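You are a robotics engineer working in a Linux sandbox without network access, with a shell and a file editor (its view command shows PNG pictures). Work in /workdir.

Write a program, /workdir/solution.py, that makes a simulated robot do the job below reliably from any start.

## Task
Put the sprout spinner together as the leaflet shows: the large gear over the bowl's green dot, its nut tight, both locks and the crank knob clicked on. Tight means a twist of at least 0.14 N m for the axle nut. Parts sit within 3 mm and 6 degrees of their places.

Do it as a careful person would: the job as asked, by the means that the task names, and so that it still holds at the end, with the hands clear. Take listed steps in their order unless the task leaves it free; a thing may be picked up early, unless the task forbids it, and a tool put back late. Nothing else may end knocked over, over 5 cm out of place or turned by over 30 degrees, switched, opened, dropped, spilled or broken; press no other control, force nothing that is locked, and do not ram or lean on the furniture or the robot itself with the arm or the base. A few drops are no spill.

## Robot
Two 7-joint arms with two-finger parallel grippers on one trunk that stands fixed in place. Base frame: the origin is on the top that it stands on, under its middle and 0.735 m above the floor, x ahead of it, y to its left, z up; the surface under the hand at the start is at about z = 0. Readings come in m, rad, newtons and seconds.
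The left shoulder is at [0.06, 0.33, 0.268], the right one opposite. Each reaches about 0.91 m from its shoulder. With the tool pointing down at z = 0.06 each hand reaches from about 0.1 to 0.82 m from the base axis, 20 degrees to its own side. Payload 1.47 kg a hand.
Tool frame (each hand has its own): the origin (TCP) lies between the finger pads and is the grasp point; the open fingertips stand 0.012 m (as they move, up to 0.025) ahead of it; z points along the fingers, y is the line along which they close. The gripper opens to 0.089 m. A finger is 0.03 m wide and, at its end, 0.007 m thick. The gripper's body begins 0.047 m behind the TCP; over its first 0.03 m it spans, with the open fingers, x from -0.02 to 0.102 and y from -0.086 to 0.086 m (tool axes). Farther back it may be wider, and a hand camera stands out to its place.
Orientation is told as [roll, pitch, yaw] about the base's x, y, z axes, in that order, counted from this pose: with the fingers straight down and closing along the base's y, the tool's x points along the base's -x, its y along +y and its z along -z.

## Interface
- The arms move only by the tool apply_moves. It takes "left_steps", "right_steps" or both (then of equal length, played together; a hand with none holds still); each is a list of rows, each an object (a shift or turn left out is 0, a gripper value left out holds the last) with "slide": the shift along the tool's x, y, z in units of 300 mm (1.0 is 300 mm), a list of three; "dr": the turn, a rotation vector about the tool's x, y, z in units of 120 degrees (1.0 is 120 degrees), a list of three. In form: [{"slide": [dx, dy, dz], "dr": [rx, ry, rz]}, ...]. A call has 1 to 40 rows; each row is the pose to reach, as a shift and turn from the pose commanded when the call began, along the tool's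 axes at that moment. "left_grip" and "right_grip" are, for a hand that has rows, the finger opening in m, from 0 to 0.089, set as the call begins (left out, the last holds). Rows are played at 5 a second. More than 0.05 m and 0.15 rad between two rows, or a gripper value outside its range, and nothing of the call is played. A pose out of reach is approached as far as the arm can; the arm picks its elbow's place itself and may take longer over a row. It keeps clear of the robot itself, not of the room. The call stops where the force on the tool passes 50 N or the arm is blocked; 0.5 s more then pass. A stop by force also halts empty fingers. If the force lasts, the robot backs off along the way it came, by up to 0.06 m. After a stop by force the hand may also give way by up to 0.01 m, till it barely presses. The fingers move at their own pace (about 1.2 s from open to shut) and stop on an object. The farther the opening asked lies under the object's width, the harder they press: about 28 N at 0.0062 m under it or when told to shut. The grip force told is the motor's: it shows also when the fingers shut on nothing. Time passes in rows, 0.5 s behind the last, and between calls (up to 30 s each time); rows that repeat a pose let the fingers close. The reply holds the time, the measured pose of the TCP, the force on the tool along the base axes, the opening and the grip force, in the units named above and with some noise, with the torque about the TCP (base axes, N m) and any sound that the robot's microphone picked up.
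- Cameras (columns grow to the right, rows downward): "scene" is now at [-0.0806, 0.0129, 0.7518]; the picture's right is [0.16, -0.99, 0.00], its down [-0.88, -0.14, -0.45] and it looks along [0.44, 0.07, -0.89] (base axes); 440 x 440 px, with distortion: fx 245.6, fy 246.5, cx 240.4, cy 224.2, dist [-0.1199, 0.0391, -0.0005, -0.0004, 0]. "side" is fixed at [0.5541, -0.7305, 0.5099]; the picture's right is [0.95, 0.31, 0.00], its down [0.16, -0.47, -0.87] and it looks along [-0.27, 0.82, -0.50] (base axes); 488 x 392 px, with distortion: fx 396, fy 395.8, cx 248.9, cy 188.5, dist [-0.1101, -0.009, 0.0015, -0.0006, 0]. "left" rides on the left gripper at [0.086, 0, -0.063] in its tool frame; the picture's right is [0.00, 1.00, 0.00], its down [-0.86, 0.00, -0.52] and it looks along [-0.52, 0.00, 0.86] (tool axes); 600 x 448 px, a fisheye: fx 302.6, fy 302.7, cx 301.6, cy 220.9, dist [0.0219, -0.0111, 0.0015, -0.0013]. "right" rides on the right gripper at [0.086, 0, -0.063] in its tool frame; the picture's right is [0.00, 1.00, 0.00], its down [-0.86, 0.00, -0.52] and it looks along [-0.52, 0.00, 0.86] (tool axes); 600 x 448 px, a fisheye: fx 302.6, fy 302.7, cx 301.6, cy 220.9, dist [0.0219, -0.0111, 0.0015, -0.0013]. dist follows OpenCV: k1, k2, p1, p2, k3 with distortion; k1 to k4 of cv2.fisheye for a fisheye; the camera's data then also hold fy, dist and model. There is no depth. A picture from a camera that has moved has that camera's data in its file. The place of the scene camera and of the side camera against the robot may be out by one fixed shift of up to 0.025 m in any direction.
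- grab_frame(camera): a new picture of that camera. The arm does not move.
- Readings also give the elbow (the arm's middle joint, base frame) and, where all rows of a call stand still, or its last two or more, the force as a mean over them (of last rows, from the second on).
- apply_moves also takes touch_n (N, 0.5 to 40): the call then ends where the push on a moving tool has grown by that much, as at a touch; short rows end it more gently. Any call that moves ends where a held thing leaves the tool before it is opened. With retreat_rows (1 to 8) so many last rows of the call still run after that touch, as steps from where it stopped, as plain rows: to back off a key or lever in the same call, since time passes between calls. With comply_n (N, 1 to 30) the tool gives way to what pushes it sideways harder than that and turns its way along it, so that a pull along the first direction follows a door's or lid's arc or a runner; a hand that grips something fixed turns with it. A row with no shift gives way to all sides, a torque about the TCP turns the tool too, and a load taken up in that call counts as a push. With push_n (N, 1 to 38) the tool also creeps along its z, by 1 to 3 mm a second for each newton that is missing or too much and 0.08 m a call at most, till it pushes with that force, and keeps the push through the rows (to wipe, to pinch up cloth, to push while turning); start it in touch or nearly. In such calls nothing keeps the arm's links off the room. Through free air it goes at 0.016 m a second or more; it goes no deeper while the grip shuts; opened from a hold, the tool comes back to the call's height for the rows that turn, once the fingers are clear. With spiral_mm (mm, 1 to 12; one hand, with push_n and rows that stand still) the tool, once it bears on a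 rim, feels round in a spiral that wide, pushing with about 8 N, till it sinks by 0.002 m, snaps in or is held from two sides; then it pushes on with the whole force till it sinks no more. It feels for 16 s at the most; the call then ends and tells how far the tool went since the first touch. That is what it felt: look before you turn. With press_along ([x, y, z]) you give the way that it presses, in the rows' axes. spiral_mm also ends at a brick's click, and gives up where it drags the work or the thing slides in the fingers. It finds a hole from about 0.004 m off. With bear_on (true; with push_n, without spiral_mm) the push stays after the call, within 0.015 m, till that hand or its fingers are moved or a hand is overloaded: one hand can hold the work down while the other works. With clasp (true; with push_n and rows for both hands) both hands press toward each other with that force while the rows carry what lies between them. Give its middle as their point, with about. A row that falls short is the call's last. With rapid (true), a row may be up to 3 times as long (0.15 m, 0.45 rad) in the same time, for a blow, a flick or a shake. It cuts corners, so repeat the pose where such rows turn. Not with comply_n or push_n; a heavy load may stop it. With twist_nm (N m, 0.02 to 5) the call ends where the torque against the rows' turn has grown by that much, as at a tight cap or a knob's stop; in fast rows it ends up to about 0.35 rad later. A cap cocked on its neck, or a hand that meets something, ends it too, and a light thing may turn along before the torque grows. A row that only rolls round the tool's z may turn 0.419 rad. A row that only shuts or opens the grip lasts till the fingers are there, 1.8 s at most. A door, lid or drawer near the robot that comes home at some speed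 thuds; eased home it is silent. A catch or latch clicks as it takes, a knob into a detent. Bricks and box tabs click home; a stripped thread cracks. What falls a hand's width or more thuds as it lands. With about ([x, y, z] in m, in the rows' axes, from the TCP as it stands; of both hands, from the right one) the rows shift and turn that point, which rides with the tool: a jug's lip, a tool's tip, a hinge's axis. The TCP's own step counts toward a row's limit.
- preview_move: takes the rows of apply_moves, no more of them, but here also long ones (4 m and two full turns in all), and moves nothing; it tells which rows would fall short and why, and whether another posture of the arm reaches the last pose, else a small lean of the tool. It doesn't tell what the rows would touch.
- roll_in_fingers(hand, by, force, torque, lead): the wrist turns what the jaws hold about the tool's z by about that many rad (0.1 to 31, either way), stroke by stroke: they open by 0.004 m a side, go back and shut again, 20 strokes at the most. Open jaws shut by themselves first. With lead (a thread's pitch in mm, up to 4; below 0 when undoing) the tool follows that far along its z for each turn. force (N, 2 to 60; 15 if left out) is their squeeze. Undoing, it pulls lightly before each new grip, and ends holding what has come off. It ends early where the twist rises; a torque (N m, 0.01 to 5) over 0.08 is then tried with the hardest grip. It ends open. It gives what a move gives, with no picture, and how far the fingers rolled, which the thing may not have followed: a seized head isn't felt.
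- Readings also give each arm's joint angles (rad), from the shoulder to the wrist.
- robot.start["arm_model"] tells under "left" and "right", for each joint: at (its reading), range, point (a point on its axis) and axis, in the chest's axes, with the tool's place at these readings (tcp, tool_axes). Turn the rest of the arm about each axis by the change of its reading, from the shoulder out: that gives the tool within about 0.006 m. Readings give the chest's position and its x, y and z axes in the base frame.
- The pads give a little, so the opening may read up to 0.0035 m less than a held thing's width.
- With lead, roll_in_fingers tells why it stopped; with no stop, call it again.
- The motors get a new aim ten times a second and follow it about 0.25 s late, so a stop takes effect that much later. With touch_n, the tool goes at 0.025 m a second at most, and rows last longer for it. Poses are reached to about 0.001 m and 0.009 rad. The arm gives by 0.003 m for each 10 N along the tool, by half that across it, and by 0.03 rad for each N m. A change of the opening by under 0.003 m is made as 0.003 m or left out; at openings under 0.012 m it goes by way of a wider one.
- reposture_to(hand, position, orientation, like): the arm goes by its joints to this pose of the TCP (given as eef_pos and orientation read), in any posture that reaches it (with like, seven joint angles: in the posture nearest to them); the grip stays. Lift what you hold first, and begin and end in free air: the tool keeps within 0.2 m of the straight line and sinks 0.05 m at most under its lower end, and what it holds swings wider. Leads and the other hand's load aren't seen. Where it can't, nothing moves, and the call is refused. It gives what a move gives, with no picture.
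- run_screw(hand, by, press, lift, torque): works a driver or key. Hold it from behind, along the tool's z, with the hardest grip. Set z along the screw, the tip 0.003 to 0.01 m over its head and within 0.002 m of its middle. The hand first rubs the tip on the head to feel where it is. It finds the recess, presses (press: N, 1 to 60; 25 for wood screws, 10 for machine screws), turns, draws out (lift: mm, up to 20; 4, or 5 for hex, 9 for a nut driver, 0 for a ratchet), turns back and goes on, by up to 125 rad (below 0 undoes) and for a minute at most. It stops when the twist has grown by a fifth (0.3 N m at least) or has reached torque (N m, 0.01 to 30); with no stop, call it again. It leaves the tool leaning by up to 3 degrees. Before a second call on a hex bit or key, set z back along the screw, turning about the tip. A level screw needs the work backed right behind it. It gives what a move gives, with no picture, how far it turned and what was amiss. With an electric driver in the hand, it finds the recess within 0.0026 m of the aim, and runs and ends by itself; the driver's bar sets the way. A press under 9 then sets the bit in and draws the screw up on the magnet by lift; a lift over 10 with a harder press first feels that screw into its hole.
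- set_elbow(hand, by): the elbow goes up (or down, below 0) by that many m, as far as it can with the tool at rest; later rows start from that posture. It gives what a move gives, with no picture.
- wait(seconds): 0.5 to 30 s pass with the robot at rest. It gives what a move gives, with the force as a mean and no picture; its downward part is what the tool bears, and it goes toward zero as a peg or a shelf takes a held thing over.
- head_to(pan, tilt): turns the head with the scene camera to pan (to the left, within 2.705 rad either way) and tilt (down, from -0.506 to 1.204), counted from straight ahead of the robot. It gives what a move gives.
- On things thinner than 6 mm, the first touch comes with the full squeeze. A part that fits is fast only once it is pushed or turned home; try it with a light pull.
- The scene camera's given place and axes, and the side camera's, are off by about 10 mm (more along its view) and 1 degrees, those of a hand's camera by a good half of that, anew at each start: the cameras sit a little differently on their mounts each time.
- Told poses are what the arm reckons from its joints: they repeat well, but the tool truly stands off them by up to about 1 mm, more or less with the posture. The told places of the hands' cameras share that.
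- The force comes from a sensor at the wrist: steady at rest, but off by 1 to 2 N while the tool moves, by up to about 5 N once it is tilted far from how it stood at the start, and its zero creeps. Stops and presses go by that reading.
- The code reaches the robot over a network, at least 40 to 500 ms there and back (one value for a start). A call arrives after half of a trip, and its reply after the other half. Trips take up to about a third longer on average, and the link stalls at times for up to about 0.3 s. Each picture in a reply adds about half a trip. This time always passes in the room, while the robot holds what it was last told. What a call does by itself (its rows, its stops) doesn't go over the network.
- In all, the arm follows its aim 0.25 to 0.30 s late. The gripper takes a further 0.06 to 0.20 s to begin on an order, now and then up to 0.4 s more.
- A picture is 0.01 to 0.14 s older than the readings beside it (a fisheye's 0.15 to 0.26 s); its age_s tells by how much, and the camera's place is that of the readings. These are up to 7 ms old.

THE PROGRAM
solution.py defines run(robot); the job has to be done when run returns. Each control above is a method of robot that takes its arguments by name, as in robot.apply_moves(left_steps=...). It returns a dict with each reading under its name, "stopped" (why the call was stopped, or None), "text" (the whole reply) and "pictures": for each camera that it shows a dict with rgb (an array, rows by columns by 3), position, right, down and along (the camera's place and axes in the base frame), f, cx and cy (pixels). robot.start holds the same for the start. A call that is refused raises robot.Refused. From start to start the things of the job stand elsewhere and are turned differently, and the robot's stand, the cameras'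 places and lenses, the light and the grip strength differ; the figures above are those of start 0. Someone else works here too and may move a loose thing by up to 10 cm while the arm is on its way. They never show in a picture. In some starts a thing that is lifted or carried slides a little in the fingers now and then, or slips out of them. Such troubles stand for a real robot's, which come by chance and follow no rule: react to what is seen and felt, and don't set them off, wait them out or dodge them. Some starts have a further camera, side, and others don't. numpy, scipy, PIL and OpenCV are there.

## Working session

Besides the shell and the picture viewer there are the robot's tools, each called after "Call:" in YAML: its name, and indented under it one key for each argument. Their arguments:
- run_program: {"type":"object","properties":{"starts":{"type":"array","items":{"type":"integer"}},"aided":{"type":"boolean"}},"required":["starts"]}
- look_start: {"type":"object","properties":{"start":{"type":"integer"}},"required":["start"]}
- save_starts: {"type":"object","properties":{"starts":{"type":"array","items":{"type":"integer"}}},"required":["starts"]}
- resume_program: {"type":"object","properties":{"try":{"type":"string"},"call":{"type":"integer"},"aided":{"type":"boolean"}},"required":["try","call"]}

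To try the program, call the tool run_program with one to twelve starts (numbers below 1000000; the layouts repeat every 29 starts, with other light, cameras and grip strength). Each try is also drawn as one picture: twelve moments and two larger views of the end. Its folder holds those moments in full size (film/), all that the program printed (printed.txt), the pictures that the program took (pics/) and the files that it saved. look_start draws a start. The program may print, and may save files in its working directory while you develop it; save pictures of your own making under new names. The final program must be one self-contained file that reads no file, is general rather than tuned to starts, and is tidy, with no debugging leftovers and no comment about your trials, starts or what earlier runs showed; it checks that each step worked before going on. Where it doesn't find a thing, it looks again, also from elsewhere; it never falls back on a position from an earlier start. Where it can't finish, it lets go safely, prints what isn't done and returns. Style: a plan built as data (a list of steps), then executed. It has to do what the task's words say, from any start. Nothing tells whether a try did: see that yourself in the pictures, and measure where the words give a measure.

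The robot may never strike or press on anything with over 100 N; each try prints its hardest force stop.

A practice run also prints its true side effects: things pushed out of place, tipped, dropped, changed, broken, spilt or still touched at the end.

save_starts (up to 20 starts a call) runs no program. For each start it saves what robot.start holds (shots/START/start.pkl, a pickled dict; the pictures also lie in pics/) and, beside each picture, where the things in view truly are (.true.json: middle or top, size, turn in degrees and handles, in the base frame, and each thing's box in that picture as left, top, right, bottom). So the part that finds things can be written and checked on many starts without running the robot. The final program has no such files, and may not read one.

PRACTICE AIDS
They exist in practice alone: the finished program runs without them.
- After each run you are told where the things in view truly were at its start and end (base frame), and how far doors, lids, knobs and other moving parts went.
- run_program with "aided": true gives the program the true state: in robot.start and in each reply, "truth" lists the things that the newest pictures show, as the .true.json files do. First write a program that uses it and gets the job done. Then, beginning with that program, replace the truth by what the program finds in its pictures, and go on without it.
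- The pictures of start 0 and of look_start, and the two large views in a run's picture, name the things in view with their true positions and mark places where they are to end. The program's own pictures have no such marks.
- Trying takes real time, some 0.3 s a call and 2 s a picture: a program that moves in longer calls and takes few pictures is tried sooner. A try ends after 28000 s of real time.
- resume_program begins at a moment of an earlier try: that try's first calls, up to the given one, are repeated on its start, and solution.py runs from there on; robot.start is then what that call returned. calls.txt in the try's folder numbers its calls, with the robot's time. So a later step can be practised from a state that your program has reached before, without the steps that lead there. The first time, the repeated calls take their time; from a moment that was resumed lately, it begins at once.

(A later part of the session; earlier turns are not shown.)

```bash
cd /workdir; wc -l dev/src/*.py; cat runs/040_start213/printed.txt; echo ------; cat runs/040_start215/printed.txt; cat dev/src/75_grips.py
```

```text
    39 dev/src/00_head.py
   170 dev/src/10_geometry.py
   124 dev/src/20_kinematics.py
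   176 dev/src/30_parts.py
   147 dev/src/40_views.py
   191 dev/src/50_fitting.py
   195 dev/src/55_finding.py
    81 dev/src/60_room.py
   381 dev/src/70_motion.py
   187 dev/src/75_grips.py
   304 dev/src/80_looking.py
   483 dev/src/85_handling.py
    56 dev/src/90_plan.py
  2534 total
calibrate the hand cameras: the bowl is lost: the left camera does not show it where it was
click the knob onto the crank pin: no grip on the knob leads to its seat
click the knob onto the crank pin: no grip on the knob leads to its seat
click the knob onto the crank pin: no grip on the knob leads to its seat
click the knob onto the crank pin: no grip on the knob leads to its seat
click the knob onto the crank pin: no grip on the knob leads to its seat
click the knob onto the crank pin: no grip on the knob leads to its seat
click the knob onto the crank pin: no grip on the knob leads to its seat
click the knob onto the crank pin: no grip on the knob leads to its seat
click the knob onto the crank pin: no grip on the knob leads to its seat
click the knob onto the crank pin: no grip on the knob leads to its seat
Not done: click the knob onto the crank pin; take the hands clear
------
large gear onto the axle: the robot finds no way for the right arm
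click the knob onto the crank pin: no grip on the knob leads to its seat
click the knob onto the crank pin: the knob slipped out of the fingers
click the knob onto the crank pin: the knob is lost: it is not where it was seen
click the knob onto the crank pin: the knob is lost: it is not where it was seen
click the knob onto the crank pin: the knob is lost: it is not where it was seen
click the knob onto the crank pin: the knob is lost: it is not where it was seen
click the knob onto the crank pin: the knob is lost: it is not where it was seen
click the knob onto the crank pin: the knob is lost: it is not where it was seen
click the knob onto the crank pin: the knob is lost: it is not where it was seen
click the knob onto the crank pin: the knob is lost: it is not where it was seen
Not done: click the knob onto the crank pin; take the hands clear
# ---------------------------------------------------------------- planning grips

BACK_OFF, LIFT = 0.065, 0.05
RELAY_COST, TOPPLING_COST, SPARE_BAND_COST = 4.0, 2.0, 3.0


def leaning_grips(kind, band, lean):
    """The best grips with the tool at one lean to the part's axis, for several heights of the fingertips above what
    the part stands or lies on, and with an upright tool also a little to either side. Each is a tool pose in the part's
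    frame and a cost for how poorly it holds."""
    contact = np.linspace([*band.at, band.z[0]], [*band.at, band.z[1]], 41) * MM
    tip, R = fingertip(band.shut), turn(Z, math.atan2(*band.at)) @ turn(Y, lean) @ FINGERS_DOWN
    aside, depth = np.array(list(itertools.product(np.arange(-14, 14.1), np.arange(0, 12, 0.5)))).T * MM
    tools = pose(R, contact[20] - apply(R, aside[:, None] * X + (tip - depth)[:, None] * Z))
    x, _, z = np.moveaxis(carry(inverse(tools), contact), -1, 0)
    inset = np.min([PAD_HALF_WIDTH - abs(x), tip - z, z - tip + PAD_LENGTH], 0)
    held = ramp(inset, 0, 5 * MM).mean(1) * length(contact[-1] - contact[0])
    cost = np.where(held > 1.2 * MM, 7 * MM / (held + 1e-9), np.inf) + 25 * abs(aside)
    way_in = np.concatenate([finger_balls(band.ajar) - [0, 0, back, 0] for back in np.linspace(0, BACK_OFF, 9)])
    closing = finger_balls(band.shut + 2.4 * MM)
    for balls, least, good in ((closing, 0.3, 1.1), (way_in, 1, 2.5), (np.array(BODY) * MM, 8, 15)):
        cost += tightness((kind.distance(carry(tools, balls[:, :3])) - balls[:, 3]).min(1), least * MM, good * MM)
    corners = carry(tools, np.array([[side * PAD_HALF_WIDTH, 0, tip] for side in (-1, 1)]))
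    standing = (corners[..., 2] if math.cos(lean) > 0 else kind.height - corners[..., 2]).min(1)
    lying = kind.radius - (corners[..., 0] * np.sign(R[0, 2])).max(1)
    limits = [(standing > a * MM) & (lying > b * MM) for a in (-np.inf, 1.6, 2.6, 4.5) for b in (-np.inf, 1.6, 3, 5)]
    limits += [side * aside > 4.5 * MM for side in (-1, 1) if lean == 0]
    choices = [np.where(limit, cost, np.inf) for limit in limits]
    return [(tools[i], cost[i]) for i in sorted({choice.argmin() for choice in choices if np.isfinite(choice.min())})]


@functools.cache
def grips(kind, band):
    leans = np.arange(-180, 180, 15) if kind.small else np.arange(-52.5, 53, 7.5)
    leans = np.r_[leans, leans + 180] if kind is LARGE_GEAR else leans
    tools, costs = map(np.array, zip(*(grip for lean in leans for grip in leaning_grips(kind, band, lean * DEG))))
    if kind is LARGE_GEAR:  # Its teeth do not show well to a camera that leans down toward them.
        costs += tools[:, 2, 0] < -0.3
    if any(band.at):
        return np.concatenate([tools, about(np.r_[band.at, 0] * MM, spin(Z, math.pi)) @ tools]), np.tile(costs, 2)
    return tools, costs + SPARE_BAND_COST * kind.bands.index(band)


def alike(kind, T):
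    """The poses of a part that are as good as this one for taking hold of it."""
    if kind is LARGE_GEAR:
        return T @ spin(Z, circle(kind.teeth))
    return T[None] if kind.eared else squared(T) @ spin(Z, circle(24 if abs(T[2, 2]) > 0.5 else 72))


def hand_cost(space, thing, band, tools):
    """A cost for how little room a hand has to shut on a thing at these tool poses, and to come and go."""
    fingers = np.concatenate([finger_balls(band.shut), finger_balls(band.ajar)])
    way_in = np.concatenate([finger_balls(band.ajar)[::2] - [0, 0, back, 0] for back in (0.012, 0.03, BACK_OFF)])
    body = np.concatenate([np.array(BODY) * MM - [0, 0, back, 0] for back in (0, BACK_OFF)])

    def over_table(poses):
        balls = np.concatenate([finger_balls(band.ajar), body[:len(BODY)]])
        return np.where((poses[:, 2, :3] @ balls[:, :3].T + poses[:, 2, 3:] > balls[:, 3]).all(1), 0, np.inf)

    def room_for(balls, least, good):
        return lambda poses: space.tightness(space.clearance(moved_balls(poses, balls), [thing], good), least, good)

    return screened(tools, over_table, room_for(body, 8 * MM, 22 * MM), room_for(fingers, MM, 3 * MM),
                    room_for(way_in, 2 * MM, 6 * MM))


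def arm_cost(space, arm, band, tools, detours):
    """A cost for how hard it is for an arm to be at these tool poses, and to go from there to each of their detours."""
    def cramp(gap):
        return lambda q: 2 * space.tightness(space.arm_clearance(arm, q, gap), LEAST_CLEARANCE, 0.04)

    q = arm.chain.postures(tools)
    cost = screened(q, arm.chain.strain, cramp(band.ajar))
    for detour in detours:
        possible = np.isfinite(cost)
        if possible.any():
            there = arm.chain.postures(detour(tools[possible]))
            jump = np.where(abs(there - q[possible]).max(1) < 1.2, 0, np.inf)
            cost[possible] += jump + 0.3 * screened(there, arm.chain.strain, cramp(band.shut))
    return cost + space.misgivings(arm, backed(tools))


def backed(tools):
    return tools @ shift(-BACK_OFF * Z)


@dataclass
class Site:
    """A pose in which a part is to be taken or put down.

    `lift` is how far straight above it the part is carried, `sweep` how far it is turned to and fro there, and
    `upright` whether the tool has to be along the part's axis. A part that topples when let go ends at `after`.
    """
    pose: np.ndarray
    lift: float = LIFT
    sweep: float = 0.0
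    upright: bool = False
    after: np.ndarray = None

    def costs(self, space, thing, band, arms, tools):
        """For each of the arms, a cost for holding the thing here by a band at each of these tool poses."""
        turns = [about(place_of(self.pose), spin(Z, side * self.sweep)) for side in (-1, 1) if self.sweep]

        def along_axis(poses):
            if not self.upright:
                return 0.6 * np.arccos(np.clip(-poses[:, 2, 2], -1, 1))
            off = length(carry(inverse(poses), place_of(self.pose) + np.outer([0, 0.04], Z))[..., :2]).max(1)
            return np.where(off < 3 * MM, 0, np.inf)

        def room_when(motion):
            return lambda poses: hand_cost(space, thing, band, motion @ poses) / (1 + len(turns))

        hand = screened(tools, along_axis, *map(room_when, [pose(), *turns])) + TOPPLING_COST * (self.after is not None)
        detours = [backed] + [motion.__matmul__ for motion in [shift(self.lift * Z), *turns]]
        costs, possible = np.tile(hand, (len(arms), 1)), np.isfinite(hand)
        for arm, cost in zip(arms, costs):
            cost[possible] += arm_cost(space, arm, band, tools[possible], detours) if possible.any() else 0
        return costs

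    def table(self, space, thing):
        """For each arm and each of the part's grips, the least cost here and the tool pose that has it."""
        tables = []
        for band in thing.kind.bands:
            lies_so = self.pose is thing.pose and any(band.at)
            tools = (self.pose[None] if lies_so else alike(thing.kind, self.pose))[:, None] @ grips(thing.kind, band)[0]
            costs = self.costs(space, thing, band, space.arms, tools.reshape(-1, 4, 4)).reshape(2, *tools.shape[:2])
            if thing.kind is LARGE_GEAR:  # Held with its pin toward a pad, it comes on with the pin to one side.
                costs += 1.5 * ramp(abs(tools[..., :3, 1] @ self.pose[:3, 0]), 0.9, 0.5)
            tables.append((costs.min(1), tools[costs.argmin(1), np.arange(tools.shape[1])]))
        return [np.concatenate(column, 1) for column in zip(*tables)]


def free_spots(space, thing):
    """Level places with room for a thing and the hand round it: one near it, and one that both arms reach well."""
    places = GROUND[(abs(GROUND[..., 0] - 0.32) < 0.14) & (abs(GROUND[..., 1]) < 0.6)]
    places = places[abs(board_distance(space.boards, places)) > thing.kind.extent + 0.012]
    room = np.min([space.room.distance(places + 0.02 * Z)] + [
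        length((places - other.middle)[:, :2]) - other.kind.extent
        for other in space.parts + space.fixtures[1:] if other is not thing], 0) - thing.kind.extent
    reach = np.array([abs(length(places - arm.base) - 0.38) for arm in space.arms])
    spots = []
    for remoteness in (reach.min(0) + 0.5 * length(places - thing.middle), reach.max(0)):
        cost = 0.25 * tightness(room, 0.015, 0.08) + remoteness
        if np.isfinite(cost.min(initial=np.inf)):
            spots.append(places[cost.argmin()])
    return [spot + ground_at(space.boards, spot) * Z for spot in spots]


def resting_sites(space, thing):
    """Ways to put a thing down for a new grip: upright, aslant and, if it is far over, so that it topples back."""
    kind, sites = thing.kind, []
    ways = [(0, 0, yaw) for yaw in circle(8 if kind.eared else 1) if kind is not KNOB]
    tilts = [(tilt, tilt) for tilt in kind.lying[:1] if kind.small or tilt_of(thing.pose) > math.pi / 2]
    tilts += [kind.toppling] * bool(tilt_of(thing.pose) > kind.toppling[0] * DEG)
    ways += [(*pair, azimuth) for pair in tilts for azimuth in circle(8)]
    for spot, (*pair, azimuth) in itertools.product(free_spots(space, thing), ways):
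        before, after = (resting_pose(kind, attitude(tilt * DEG, azimuth), spot * [1, 1, 0], spot[2]) for tilt in pair)
        sites.append(Site(before, after=after if pair[0] != pair[1] else None))
    return sites


def present_site(space, thing):
    """The site where a thing is now, with a lift that takes it clear of the spinner if it is on or in that."""
    return Site(thing.pose, max(0.135 - thing.bottom, 0.03) if space.on_spinner(thing) else LIFT)


def next_move(space, thing, seat):
    """The first move of the cheapest way to the seat: the arm, its band and tool pose, and the site to go to."""
    bands, hold_cost = zip(*((band, cost) for band in thing.kind.bands for cost in grips(thing.kind, band)[1]))
    (here, tools), there = present_site(space, thing).table(space, thing), seat.table(space, thing)[0] + hold_cost
    sites, onward = [seat], [there]
    if (here + there).min() > RELAY_COST + there.min() + 2:
        rests = resting_sites(space, thing)
        puts = np.array([site.table(space, thing)[0] for site in rests]).reshape(-1, *there.shape)
        takes = np.array([put if site.after is None else Site(site.after).table(space, thing)[0]
                          for site, put in zip(rests, puts)]).reshape(puts.shape)
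        to_go = (takes + there).min((1, 2)) + RELAY_COST
        between = (takes[:, None] + hold_cost + puts).min((2, 3)) + RELAY_COST
        for _ in range(2):
            to_go = np.minimum(to_go, (between + to_go).min(1, initial=np.inf))
        sites, onward = sites + rests, onward + list(puts + hold_cost + to_go[:, None, None])
    total = here + np.array(onward)
    if not np.isfinite(total.min()):
        raise Trouble(f'no grip on the {thing.kind.name} leads to its seat')
    site, arm, grip = np.unravel_index(total.argmin(), total.shape)
    return space.arms[arm], bands[grip], tools[arm, grip], sites[site]
```

```bash
cd /workdir; cat dev/src/85_handling.py
```

```text
# ---------------------------------------------------------------- handling parts

GUARD_FORCE, LIGHT_PUSH, FIRM_PUSH, SLIDING_FORCE, HEAVIEST_PART = 6, 4, 9, 20, 5
NUT_TORQUE, NUT_LEAD, NUT_LEAST_TURNS = 0.19, 1.0, 3
NUT_SWEEP, LONG_STROKE_ROOM = 45, 0.21


@dataclass(frozen=True)
class Seat:
    """Where and how a part is fitted: on which `host`, and `at` which place of it in millimetres.

    `heights` are those of the part's foot above the table, in millimetres: where it clears all that is mounted, where
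    it may first touch, and where pushing lightly leaves it. `sweep` is how many degrees it is turned to and fro to
    find its way in. `finish` makes it fast and lets go of it, which takes it down by `travel` more.
    """
    kind: Kind
    host: Kind
    at: tuple
    heights: tuple
    finish: object
    sweep: float = 0
    travel: float = 0

    @property
    def tolerance(self):
        """How far off its height the part may seem, and still be in and not caught on something."""
        return min((self.heights[1] - self.heights[2]) / 2, 4.5) * MM

    def pose(self, space):
        host = levelled(space.mounted_part(self.host).pose)
        T = host @ shift(np.array([*self.at, self.heights[2]]) * MM - host[2, 3] * Z)
        return meshed(T, space.mounted_part(SMALL_GEAR).pose) if self.kind is LARGE_GEAR else T

    def site(self, space):
        lift = (self.heights[0] - self.heights[2]) * MM
        return Site(self.pose(space), lift, self.sweep * DEG, upright=self.finish is screw_tight)


def meshed(large, small):
    """The large gear's pose, turned so that its teeth pass between those of the small one."""
    toward = angle_about(Z, X, place_of(large - small))
    phase = (yaw_of(small) - toward) * SMALL_GEAR.teeth + (yaw_of(large) - toward - math.pi) * LARGE_GEAR.teeth
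    return large @ spin(Z, wrap(math.pi - phase) / LARGE_GEAR.teeth)


def take_hold(space, thing, arm, band, tool):
    """Shuts a hand on a thing, at about the planned tool pose, and gives the thing's pose as a last look shows it.

    Where that look is blocked, or has cast doubt again and again, the guarded fingers find out if the thing is there.
    """
    kind, grip = thing.kind, inverse(thing.pose) @ tool
    arm.set_fingers(band.ajar)
    space.travel(arm, backed(tool), [tool])
    found = fit(kind, thing.pose, [view_of(space, thing, space.snap(arm))], slack(1, 0.3, 1, 0.5), (4, *FINE))
    if found.quality < 0.2 or length(carry(found.pose, kind.middle) - thing.middle) > 4 * MM:
        if found.share_seen > 0.25 and space.failures < 3:
            raise Trouble(f'the {kind.name} is no longer where it was')
        found = Fit(thing.pose)
    tool = found.pose @ grip
    space.setbacks.append((arm, backed(tool)))
    arm.engaged = True
    if arm.feel_to(tool @ shift(-0.012 * Z), 5 * MM, GUARD_FORCE) or arm.feel_to(tool, 2 * MM, GUARD_FORCE):
        raise Trouble(f'the fingers met something on their way to the {kind.name}')
    arm.settle(tool)
    if length(place_of(arm.tool - tool)) > 2.5 * MM:
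        raise Trouble(f'the fingers do not get to the {kind.name}')
    if band is CRANK_PIN:  # Fingertips that bear on the gear keep it from tipping about its pin.
        arm.feel_to(shift(-3.5 * MM * axis_of(found.pose)) @ tool, 0.4 * MM, 2)
    arm.set_fingers(0)
    if not -3.5 * MM < arm.gap - band.shut < 3.5 * MM:
        raise Trouble(f'the fingers did not shut on the {kind.name} as they should')
    space.setbacks.pop()
    return found.pose


def pick_up(space, thing, arm, band, tool):
    """Takes a part and lifts it, and sets it back if it snags or something else hangs on it."""
    grip, lift = inverse(thing.pose) @ tool, present_site(space, thing).lift
    thing.pose = take_hold(space, thing, arm, band, tool)
    arm.load, arm.band, arm.grip = thing, band, grip
    arm.hold = centred(thing.kind, band, inverse(arm.tool) @ thing.pose)
    start = arm.tool
    for height in (8 * MM, lift):
        snagged = arm.feel_to(shift(height * Z) @ start, 5 * MM, 2 * GUARD_FORCE)
        if snagged or arm.force_at_rest - arm.read('contact_force')[2] > HEAVIEST_PART:
            arm.feel_to(start, 2 * MM, SLIDING_FORCE)
            let_go(space, arm)
            raise Trouble(f'the {thing.kind.name} does not lift freely')


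def centred(kind, band, hold):
    """A part's pose in the tool, as the pads leave it: its band midway between them and flat against them."""
    middle = np.array([*band.at, np.mean(band.z)]) * MM
    flat = unit(axis_of(hold) * [1, 0, 1])
    R = Rotation.from_rotvec(np.cross(axis_of(hold), flat)).as_matrix() @ hold[:3, :3]
    if kind.eared:
        R = turn(flat, wrap(angle_about(flat, R[:, 1], Y), math.pi)) @ R
    return pose(R, carry(hold, middle) * [1, 0, 1] - R @ middle)


def check_hold(arm, view):
    """Corrects the pose of the held part by what the hand's own camera shows of it, by much only on good evidence.

    The part can slide down and swing between the pads, but only a large one shows its swing. The large gear's teeth
    would mislead a wide search, so it gets many narrow ones.
    """
    thing, kind, closing = arm.load, arm.load.kind, arm.tool[:3, 1]
    axes = np.c_[np.cross(closing, axis_of(thing.pose)), closing, axis_of(thing.pose)]
    across = 0.5 if kind is LARGE_GEAR else 0.1
    if kind is LARGE_GEAR or view.sees(carry(thing.pose, kind.skin[:, :3])).mean() < 0.15:
        view = view.up_to(thing.middle)

    def moved(slid, swung, aside, down, swing, reaches):
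        leeway = np.array([aside, across, down, 0.1, 0.2 if kind.small else swing, 2 if kind.teeth else 1e-3])
        guess = shift(-slid * MM * Z) @ about(thing.middle, spin(closing, swung * DEG)) @ thing.pose
        return fit(kind, guess, [view], leeway * np.repeat([MM, DEG], 3), (*reaches, *FINE), axes)

    near = moved(0, 0, 0.7, 0.8, 1, (4,))
    if kind is LARGE_GEAR:
        others = [moved(slid, swung, 1, 1, 2, (4,)) for slid in range(0, 9, 2) for swung in range(-12, 13, 4)]
    else:
        others = [moved(slid, 0, 1, 4, 4, (12, 8, 5)) for slid in ((0, 5, 10) if kind.wide else (0,))]
    far = max(others, key=lambda found: found.quality)
    found = far if far.quality > 1.3 * near.quality else near
    if found.quality > PLAUSIBLE:
        thing.pose, arm.hold = found.pose, inverse(arm.tool) @ found.pose


def placings(space, arm, site):
    """The poses that the held part may have at a site, and a cost for each.

    The crank pin is kept off the robot's side, where the hand would have little room to fit the knob.
    """
    kind = arm.load.kind
    frames = alike(kind, site.pose)
    if kind not in (LID, LARGE_GEAR):
        frames = frames @ spin(Z, angle_about(Z, arm.grip[:3, 1], Y))
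    cramping = 4 * ramp(frames[:, 0, 0], -0.4, -0.85) * (kind is LARGE_GEAR)
    return frames, site.costs(space, arm.load, arm.band, [arm], frames @ arm.grip)[0] + cramping


def carry_to(space, arm, site):
    """Brings the held part to above a site, and gives the pose that it is to have there."""
    frames, costs = placings(space, arm, site)
    above, down = shift(site.lift * Z) @ frames @ inverse(arm.hold), shift(-site.lift * Z)
    space.reach_best([(arm, above, costs)], then=lambda tool: [down @ tool, backed(down @ tool)])
    return frames[np.argmin([arm.miss(tool) for tool in above])]


def let_go(space, arm):
    """Opens the fingers a little, draws the hand back along them, and opens them wide."""
    thing, arm.load = arm.load, None
    arm.set_fingers(arm.band.ajar if thing else min(arm.gap + 12 * MM, WIDEST))
    arm.feel_to(backed(arm.tool), 5 * MM, 2 * GUARD_FORCE)
    arm.engaged = False
    space.open_hand(arm)


def put_down(space, arm, site):
    target = carry_to(space, arm, site)
    check_hold(arm, space.snap(arm))
    tool = target @ inverse(arm.hold)
    if not arm.feel_to(shift(6 * MM * Z) @ tool, 5 * MM, GUARD_FORCE):
        arm.feel_to(shift(-4 * MM * Z) @ tool, 0.8 * MM, 2)
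    let_go(space, arm)


def move_spinner(space, T):
    """Slides and turns all that is mounted so that the spinner's body comes to a pose, or to that pose turned round."""
    body = spinner_body(space).pose
    turned = about(place_of(body), spin(Z, wrap(yaw_of(T) - yaw_of(body), math.pi)))
    motion = shift(place_of(T - body) * [1, 1, 0]) @ turned
    for thing in space.mounted:
        thing.pose = motion @ thing.pose


def spinner_body(space):
    """The part to know the spinner's place by: its lid if that is on, and else its bowl."""
    return [thing for thing in space.mounted if thing.kind.eared][-1]


def check_spinner(space, view):
    """Tells whether a view shows the spinner where it was, and corrects its place, the more the steeper the view."""
    body = spinner_body(space)
    found = fit(body.kind, body.pose, [view_of(space, body, view)], slack(1.5, 0.7, 0.1, 0.5), (5, *FINE))
    change = untwist(inverse(body.pose) @ found.pose)
    if found.quality < LIKELY or found.share_seen < 0.1 or length(change[:2]) > 3.5 * MM:
        return False
    trust = 0.7 * ramp(unit(view.eye - carry(body.pose, body.kind.rings[0].centre))[2], 0.25, 0.6)
    move_spinner(space, body.pose @ twist(trust * change))
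    return True


def find_spinner(space):
    """Finds the spinner anew with a free hand."""
    body, top = spinner_body(space), [thing for thing in space.mounted if thing.kind.wide][-1]
    for search in (False, True, True):
        if search:
            view, centre = look_at(space, top.middle, 0.36, from_above, top), top.middle
            height = top.pose[2, 3] + top.kind.rings[0].z * MM
            for _, place in sightings(top.kind, [view], centre - 0.2, centre + 0.2, height)[:1]:
                move_spinner(space, shift(place - centre) @ body.pose)
        views = [view_of(space, body, view) for view in look_twice(space, body)]
        found = refine(body.kind, scan(body.kind, [body.pose], views, 2.5 * MM), views, slack(3, 0.1, 0.1, 10))
        if found.quality > PLAUSIBLE:
            return move_spinner(space, found.pose)
    raise Trouble('the spinner is not in sight')


def seat_cost(space, seat, way=np.zeros(3)):
    """The least cost of working at a seat if the spinner stood some way off, and then a little nearer to the robot."""
    body = spinner_body(space).pose
    move_spinner(space, shift(way - 0.01 * X) @ body)
    cost = seat.site(space).table(space, Thing(seat.kind, pose()))[0].min()
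    move_spinner(space, body)
    return cost


def best_slide(space, seat):
    """A short way over free table that takes the spinner to where a hand gets at a seat."""
    ways = np.linspace(0.02, 0.1, 5)[:, None, None] * heading(circle(12))
    bowls = moved_balls(shift(ways + (BOARD_TOP + MM) * Z) @ space.mounted_part(BOWL).pose, BOWL.skin)
    ways = ways[np.minimum.accumulate(space.clearance(bowls, space.mounted)) > 4 * MM]
    costs = np.array([seat_cost(space, seat, way) for way in ways]) + 20 * ramp(length(ways), 0.04, 0.1)
    if not np.isfinite(costs).any():
        raise Trouble(f'there is no place near by where a hand gets at the seat of the {seat.kind.name}')
    return ways[costs.argmin()]


def bring_within_reach(space, seat):
    """Slides the spinner by the lid's handle if a seat seems out of reach. Failing that, it is tried where it is."""
    if np.isfinite(seat_cost(space, seat)) or space.failures > 4:
        return
    find_spinner(space)
    lid, way = space.mounted_part(LID), best_slide(space, seat)
    arm, band, tool, _ = next_move(space, lid, Site(shift(way) @ lid.pose))
    take_hold(space, lid, arm, band, tool)
    start = arm.tool
    arm.feel_to(shift(way + 3 * MM * unit(way)) @ start, 2 * MM, SLIDING_FORCE)
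    move_spinner(space, shift(place_of(arm.tool - start)) @ lid.pose)
    let_go(space, arm)
    find_spinner(space)
    if not np.isfinite(seat_cost(space, seat)):
        raise Trouble('the spinner has not slid far enough')


def find_crank_pin(space):
    """Sets the turn of the large gear from pictures that show its crank pin beyond doubt."""
    gear, views = space.mounted_part(LARGE_GEAR), []
    for lean in (0.15, 0, 0.35, -0.3):
        pin = carry(gear.pose, np.r_[CRANK, 21] * MM)
        view = look_at(space, pin, 0.16, from_near(Z + lean * gear.pose[:3, 0]), gear)
        views.append(view_of(space, gear, view))
        found = refine(LARGE_GEAR, gear.pose, views, slack(1, 0.5, 0.5, 5), rough=False)
        if found.quality < PLAUSIBLE:
            find_spinner(space)
            views.clear()
            continue
        second, best = np.sort(mark_evidence(LARGE_GEAR, found.pose, views)[1])[-2:]
        if best > max(1.5, 1.4 * second):
            gear.pose = levelled(found.pose)
            return
    if not space.on_spinner(next_part(space, KNOB)):
        raise Trouble('the crank pin does not show')


def slide_on(arm, seat, target):
    """Lowers the held part onto its seat, feeling for the way in if it catches; False if there is none."""
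    def tool_at(height):
        return shift(Z * (height - target[2, 3])) @ target @ inverse(arm.hold)

    def short():
        return arm.load.pose[2, 3] - target[2, 3]

    def turn_to(angle):
        now = angle_about(Z, tool_at(0)[:3, 1], arm.tool[:3, 1])
        arm.press(LIGHT_PUSH, list(about(place_of(target), spin(Z, np.linspace(0, angle - now, 11)[1:])) @ arm.tool))

    ready = tool_at(seat.heights[1] * MM + 4 * MM)
    arm.go(tool_at(arm.load.pose[2, 3]))
    if arm.feel_to(ready, 5 * MM, GUARD_FORCE):
        return False
    arm.settle(ready)
    arm.feel_to(tool_at(target[2, 3] - MM), MM, 3)
    shares = (0.5, 1, 0.3, -0.4, -1, 0) if seat.kind.teeth else ()
    turning = [functools.partial(turn_to, share * seat.sweep * DEG) for share in shares]
    light, firm = (functools.partial(arm.press, force) for force in (LIGHT_PUSH, FIRM_PUSH))
    spiral = functools.partial(arm.press, 10, spiral_mm=4)
    for tactic in [light, *turning, firm, spiral, *turning]:
        before = short()
        tactic()
        while -7 * MM < short() < before - 1.5 * MM:
            before = short()
            arm.press(LIGHT_PUSH)
        if short() < seat.tolerance:
            return short() > -7 * MM
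    return False


def rest(space, arm):
    arm.press(8)
    let_go(space, arm)


def push_till_click(space, arm, thing, forces):
    """Pushes ever harder till one more part has clicked on. The push leans toward the arm's base, since the arm gives
    outward, and toward the middle of the bowl, which would else tip."""
    outward = (thing.middle - space.mounted[0].middle) * [1, 1, 0]
    lean = 0.2 * arm.tool[2, 2] * unit((thing.middle - arm.base) * [1, 1, 0])
    lean -= 0.15 * unit(outward) * ramp(length(outward), 0.06, 0.09)
    before = space.link.clicks
    for force in forces:
        if space.link.clicks <= before:
            arm.press(force, lean=lean)


def push_with_fingertips(space, thing):
    top = carry(thing.pose, thing.kind.height * Z)
    tools = pose(turn(Z, circle(24)) @ FINGERS_DOWN, top + (fingertip(0) + 0.035) * Z)
    arm = space.reach_best([(arm, tools, 0) for arm in space.arms], then=lambda tool: [shift(-0.035 * Z) @ tool])
    start = min(tools, key=arm.miss)
    arm.set_fingers(0)
    arm.settle(start)
    arm.engaged = True
    if arm.feel_to(shift(-0.04 * Z) @ start, 2 * MM, 3):
        push_till_click(space, arm, thing, (18, 25, 33))
    arm.go(start)
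    arm.engaged = False


def click(space, arm):
    """Pushes the part home: in the grip, and then with the shut fingertips on its top if it is not fast."""
    thing, wanted = arm.load, space.clicks_wanted + 1
    if space.link.clicks < wanted:
        push_till_click(space, arm, thing, (14, 18, 22))
    let_go(space, arm)
    for _ in range(2):
        if space.link.clicks < wanted:
            push_with_fingertips(space, thing)
    if space.link.clicks < wanted:
        raise Trouble(f'the {thing.kind.name} does not click')


def secure(space):
    """Clicks on again any part that was heard to pop off."""
    for thing in [thing for thing in space.mounted if thing.kind in CLICKING] * 2:
        if space.link.clicks < space.clicks_wanted:
            push_with_fingertips(space, thing)
    if space.link.clicks < space.clicks_wanted:
        raise Trouble('a part that was clicked on has come loose')


def screw_tight(space, arm):
    """Turns the nut down till it takes the torque. One that binds within its first turns is undone again.

    Beside a column the robot's own long strokes would wedge the hand, so there it is wound back for each short one.
    """
    cramped = min(length((place_of(arm.tool) - other.base)[:2]) for other in space.arms) < LONG_STROKE_ROOM
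    stroke, wound_back = 2 * NUT_SWEEP * DEG if cramped else 25, turn(Z, NUT_SWEEP * DEG) @ arm.tool[:3, :3]
    arm.load, rolled = None, 0
    for _ in range(40 if cramped else 4):
        if cramped:
            arm.go(pose(wound_back, place_of(arm.tool)))
        text = arm.command('roll_in_fingers', hand=arm.name, by=stroke, lead=NUT_LEAD, torque=NUT_TORQUE)['text']
        rolled += float(re.search(r'fingers rolled: *([-\d.]+)', text)[1])
        if 'rose to the torque' in text and rolled > NUT_LEAST_TURNS * 2 * math.pi:
            return let_go(space, arm)
    arm.command('roll_in_fingers', hand=arm.name, by=-min(rolled + 3, 25), lead=-NUT_LEAD)
    raise Trouble('the nut does not screw down tight')


def seated_fit(space, thing):
    """The fit of a mounted part in new pictures, which is higher up if the part has caught on something."""
    views = [view_of(space, thing, view) for view in look_twice(space, thing)]
    found = refine(thing.kind, thing.pose, views, slack(1, 0.7, 0.5, 5), rough=False)
    raised = max((refine(thing.kind, shift(height * MM * Z) @ thing.pose, views, slack(1.5, 2, 2, 5), rough=False)
                  for height in (6, 10, 14, 19)), key=lambda other: other.quality)
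    return raised if raised.quality > max(1.25 * found.quality, PLAUSIBLE) else found


def inspect(space, thing, dragged):
    """Looks whether a part that counts as mounted sits in its place, and makes it a loose part again if not."""
    for searched in (dragged, True):
        if searched:
            with contextlib.suppress(Trouble):
                find_spinner(space)
        found = seated_fit(space, thing)
        if found.quality > 0.2 and length(place_of(found.pose - thing.pose)) < 3.5 * MM:
            if thing.kind.eared:
                move_spinner(space, found.pose)
            thing.pose = pose(turn(Z, yaw_of(found.pose)), place_of(thing.pose))
            return
    space.mounted.remove(thing)
    thing.pose, thing.fallen = (found.pose, False) if found.quality > PLAUSIBLE else (thing.pose, True)
    raise Trouble(f'the {thing.kind.name} does not sit in its place')


def fetch(space, seat):
    """Gets a part into a hand with a grip that suits its seat, by way of the table where it needs a new grip."""
    thing = next_part(space, seat.kind, place_of(seat.pose(space)))
    thing.tries -= 1
    for _ in range(4):
        locate(space, thing)
        seat_site = seat.site(space)
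        arm, band, tool, site = next_move(space, thing, seat_site)
        pick_up(space, thing, arm, band, tool)
        if site is seat_site:
            return arm
        put_down(space, arm, site)
    raise Trouble(f'the {seat.kind.name} was put down too often')


def aim(space, arm, seat):
    """Brings the held part to above its seat, checks on both, and gives the pose that the part is to have."""
    for searched in (False, True):
        target = inverse(seat.pose(space)) @ carry_to(space, arm, seat.site(space))
        view = space.snap(arm)
        check_hold(arm, view)
        if check_spinner(space, view) or searched:
            return seat.pose(space) @ target
        find_spinner(space)


def lift_clear(arm):
    arm.feel_to(shift(max(0.135 - arm.load.bottom, 0.01) * Z) @ arm.tool, 5 * MM, 2 * GUARD_FORCE)


def mount(space, seat):
    """Brings a part to its seat, fits it and checks it: by sight, unless its click or its torque has told."""
    secure(space)
    if seat.kind is KNOB:
        find_crank_pin(space)
    arm = fetch(space, seat)
    thing = arm.load
    for last in (False, True):
        target = aim(space, arm, seat)
        if slide_on(arm, seat, target):
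            break
        lift_clear(arm)
        if last:
            raise Trouble(f'the {seat.kind.name} does not go onto its seat')
    drag = place_of(thing.pose - target) * [1, 1, 0]
    dragged = length(drag) > 2.5 * MM
    if dragged and seat.host is not LARGE_GEAR:
        move_spinner(space, shift(drag) @ spinner_body(space).pose)
    seat.finish(space, arm)
    thing.pose = pose(turn(Z, yaw_of(thing.pose)), place_of(seat.pose(space)) - seat.travel * MM * Z)
    space.mounted.append(thing)
    if seat.finish is rest:
        inspect(space, thing, dragged)
    elif dragged:
        with contextlib.suppress(Trouble):
            find_spinner(space)


def withdraw(space):
    """Takes both hands well away from the spinner."""
    secure(space)
    for arm in space.arms:
        if not space.make_way(arm, np.array([[*space.mounted[0].middle, 0.16]])):
            raise Blocked(f'the {arm.name} hand finds no way from the spinner')


def recover(space):
    """Leaves both hands empty and clear, with what they held lying on the table."""
    for arm in space.arms:
        if arm.load:
            lift_clear(arm)
            put_down(space, arm, min(resting_sites(space, arm.load),
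                                     key=lambda site: placings(space, arm, site)[1].min() + 2 * tilt_of(site.pose)))
        elif arm.engaged:
            let_go(space, arm)


def give_up(space):
    """Sets down whatever is still held: on a free spot or else straight below."""
        recover(space)
    for arm in space.arms:
        if arm.load:
            with contextlib.suppress(Trouble):
                arm.feel_to(shift(-arm.load.bottom * Z) @ arm.tool, 3 * MM, 3)
                let_go(space, arm)
```

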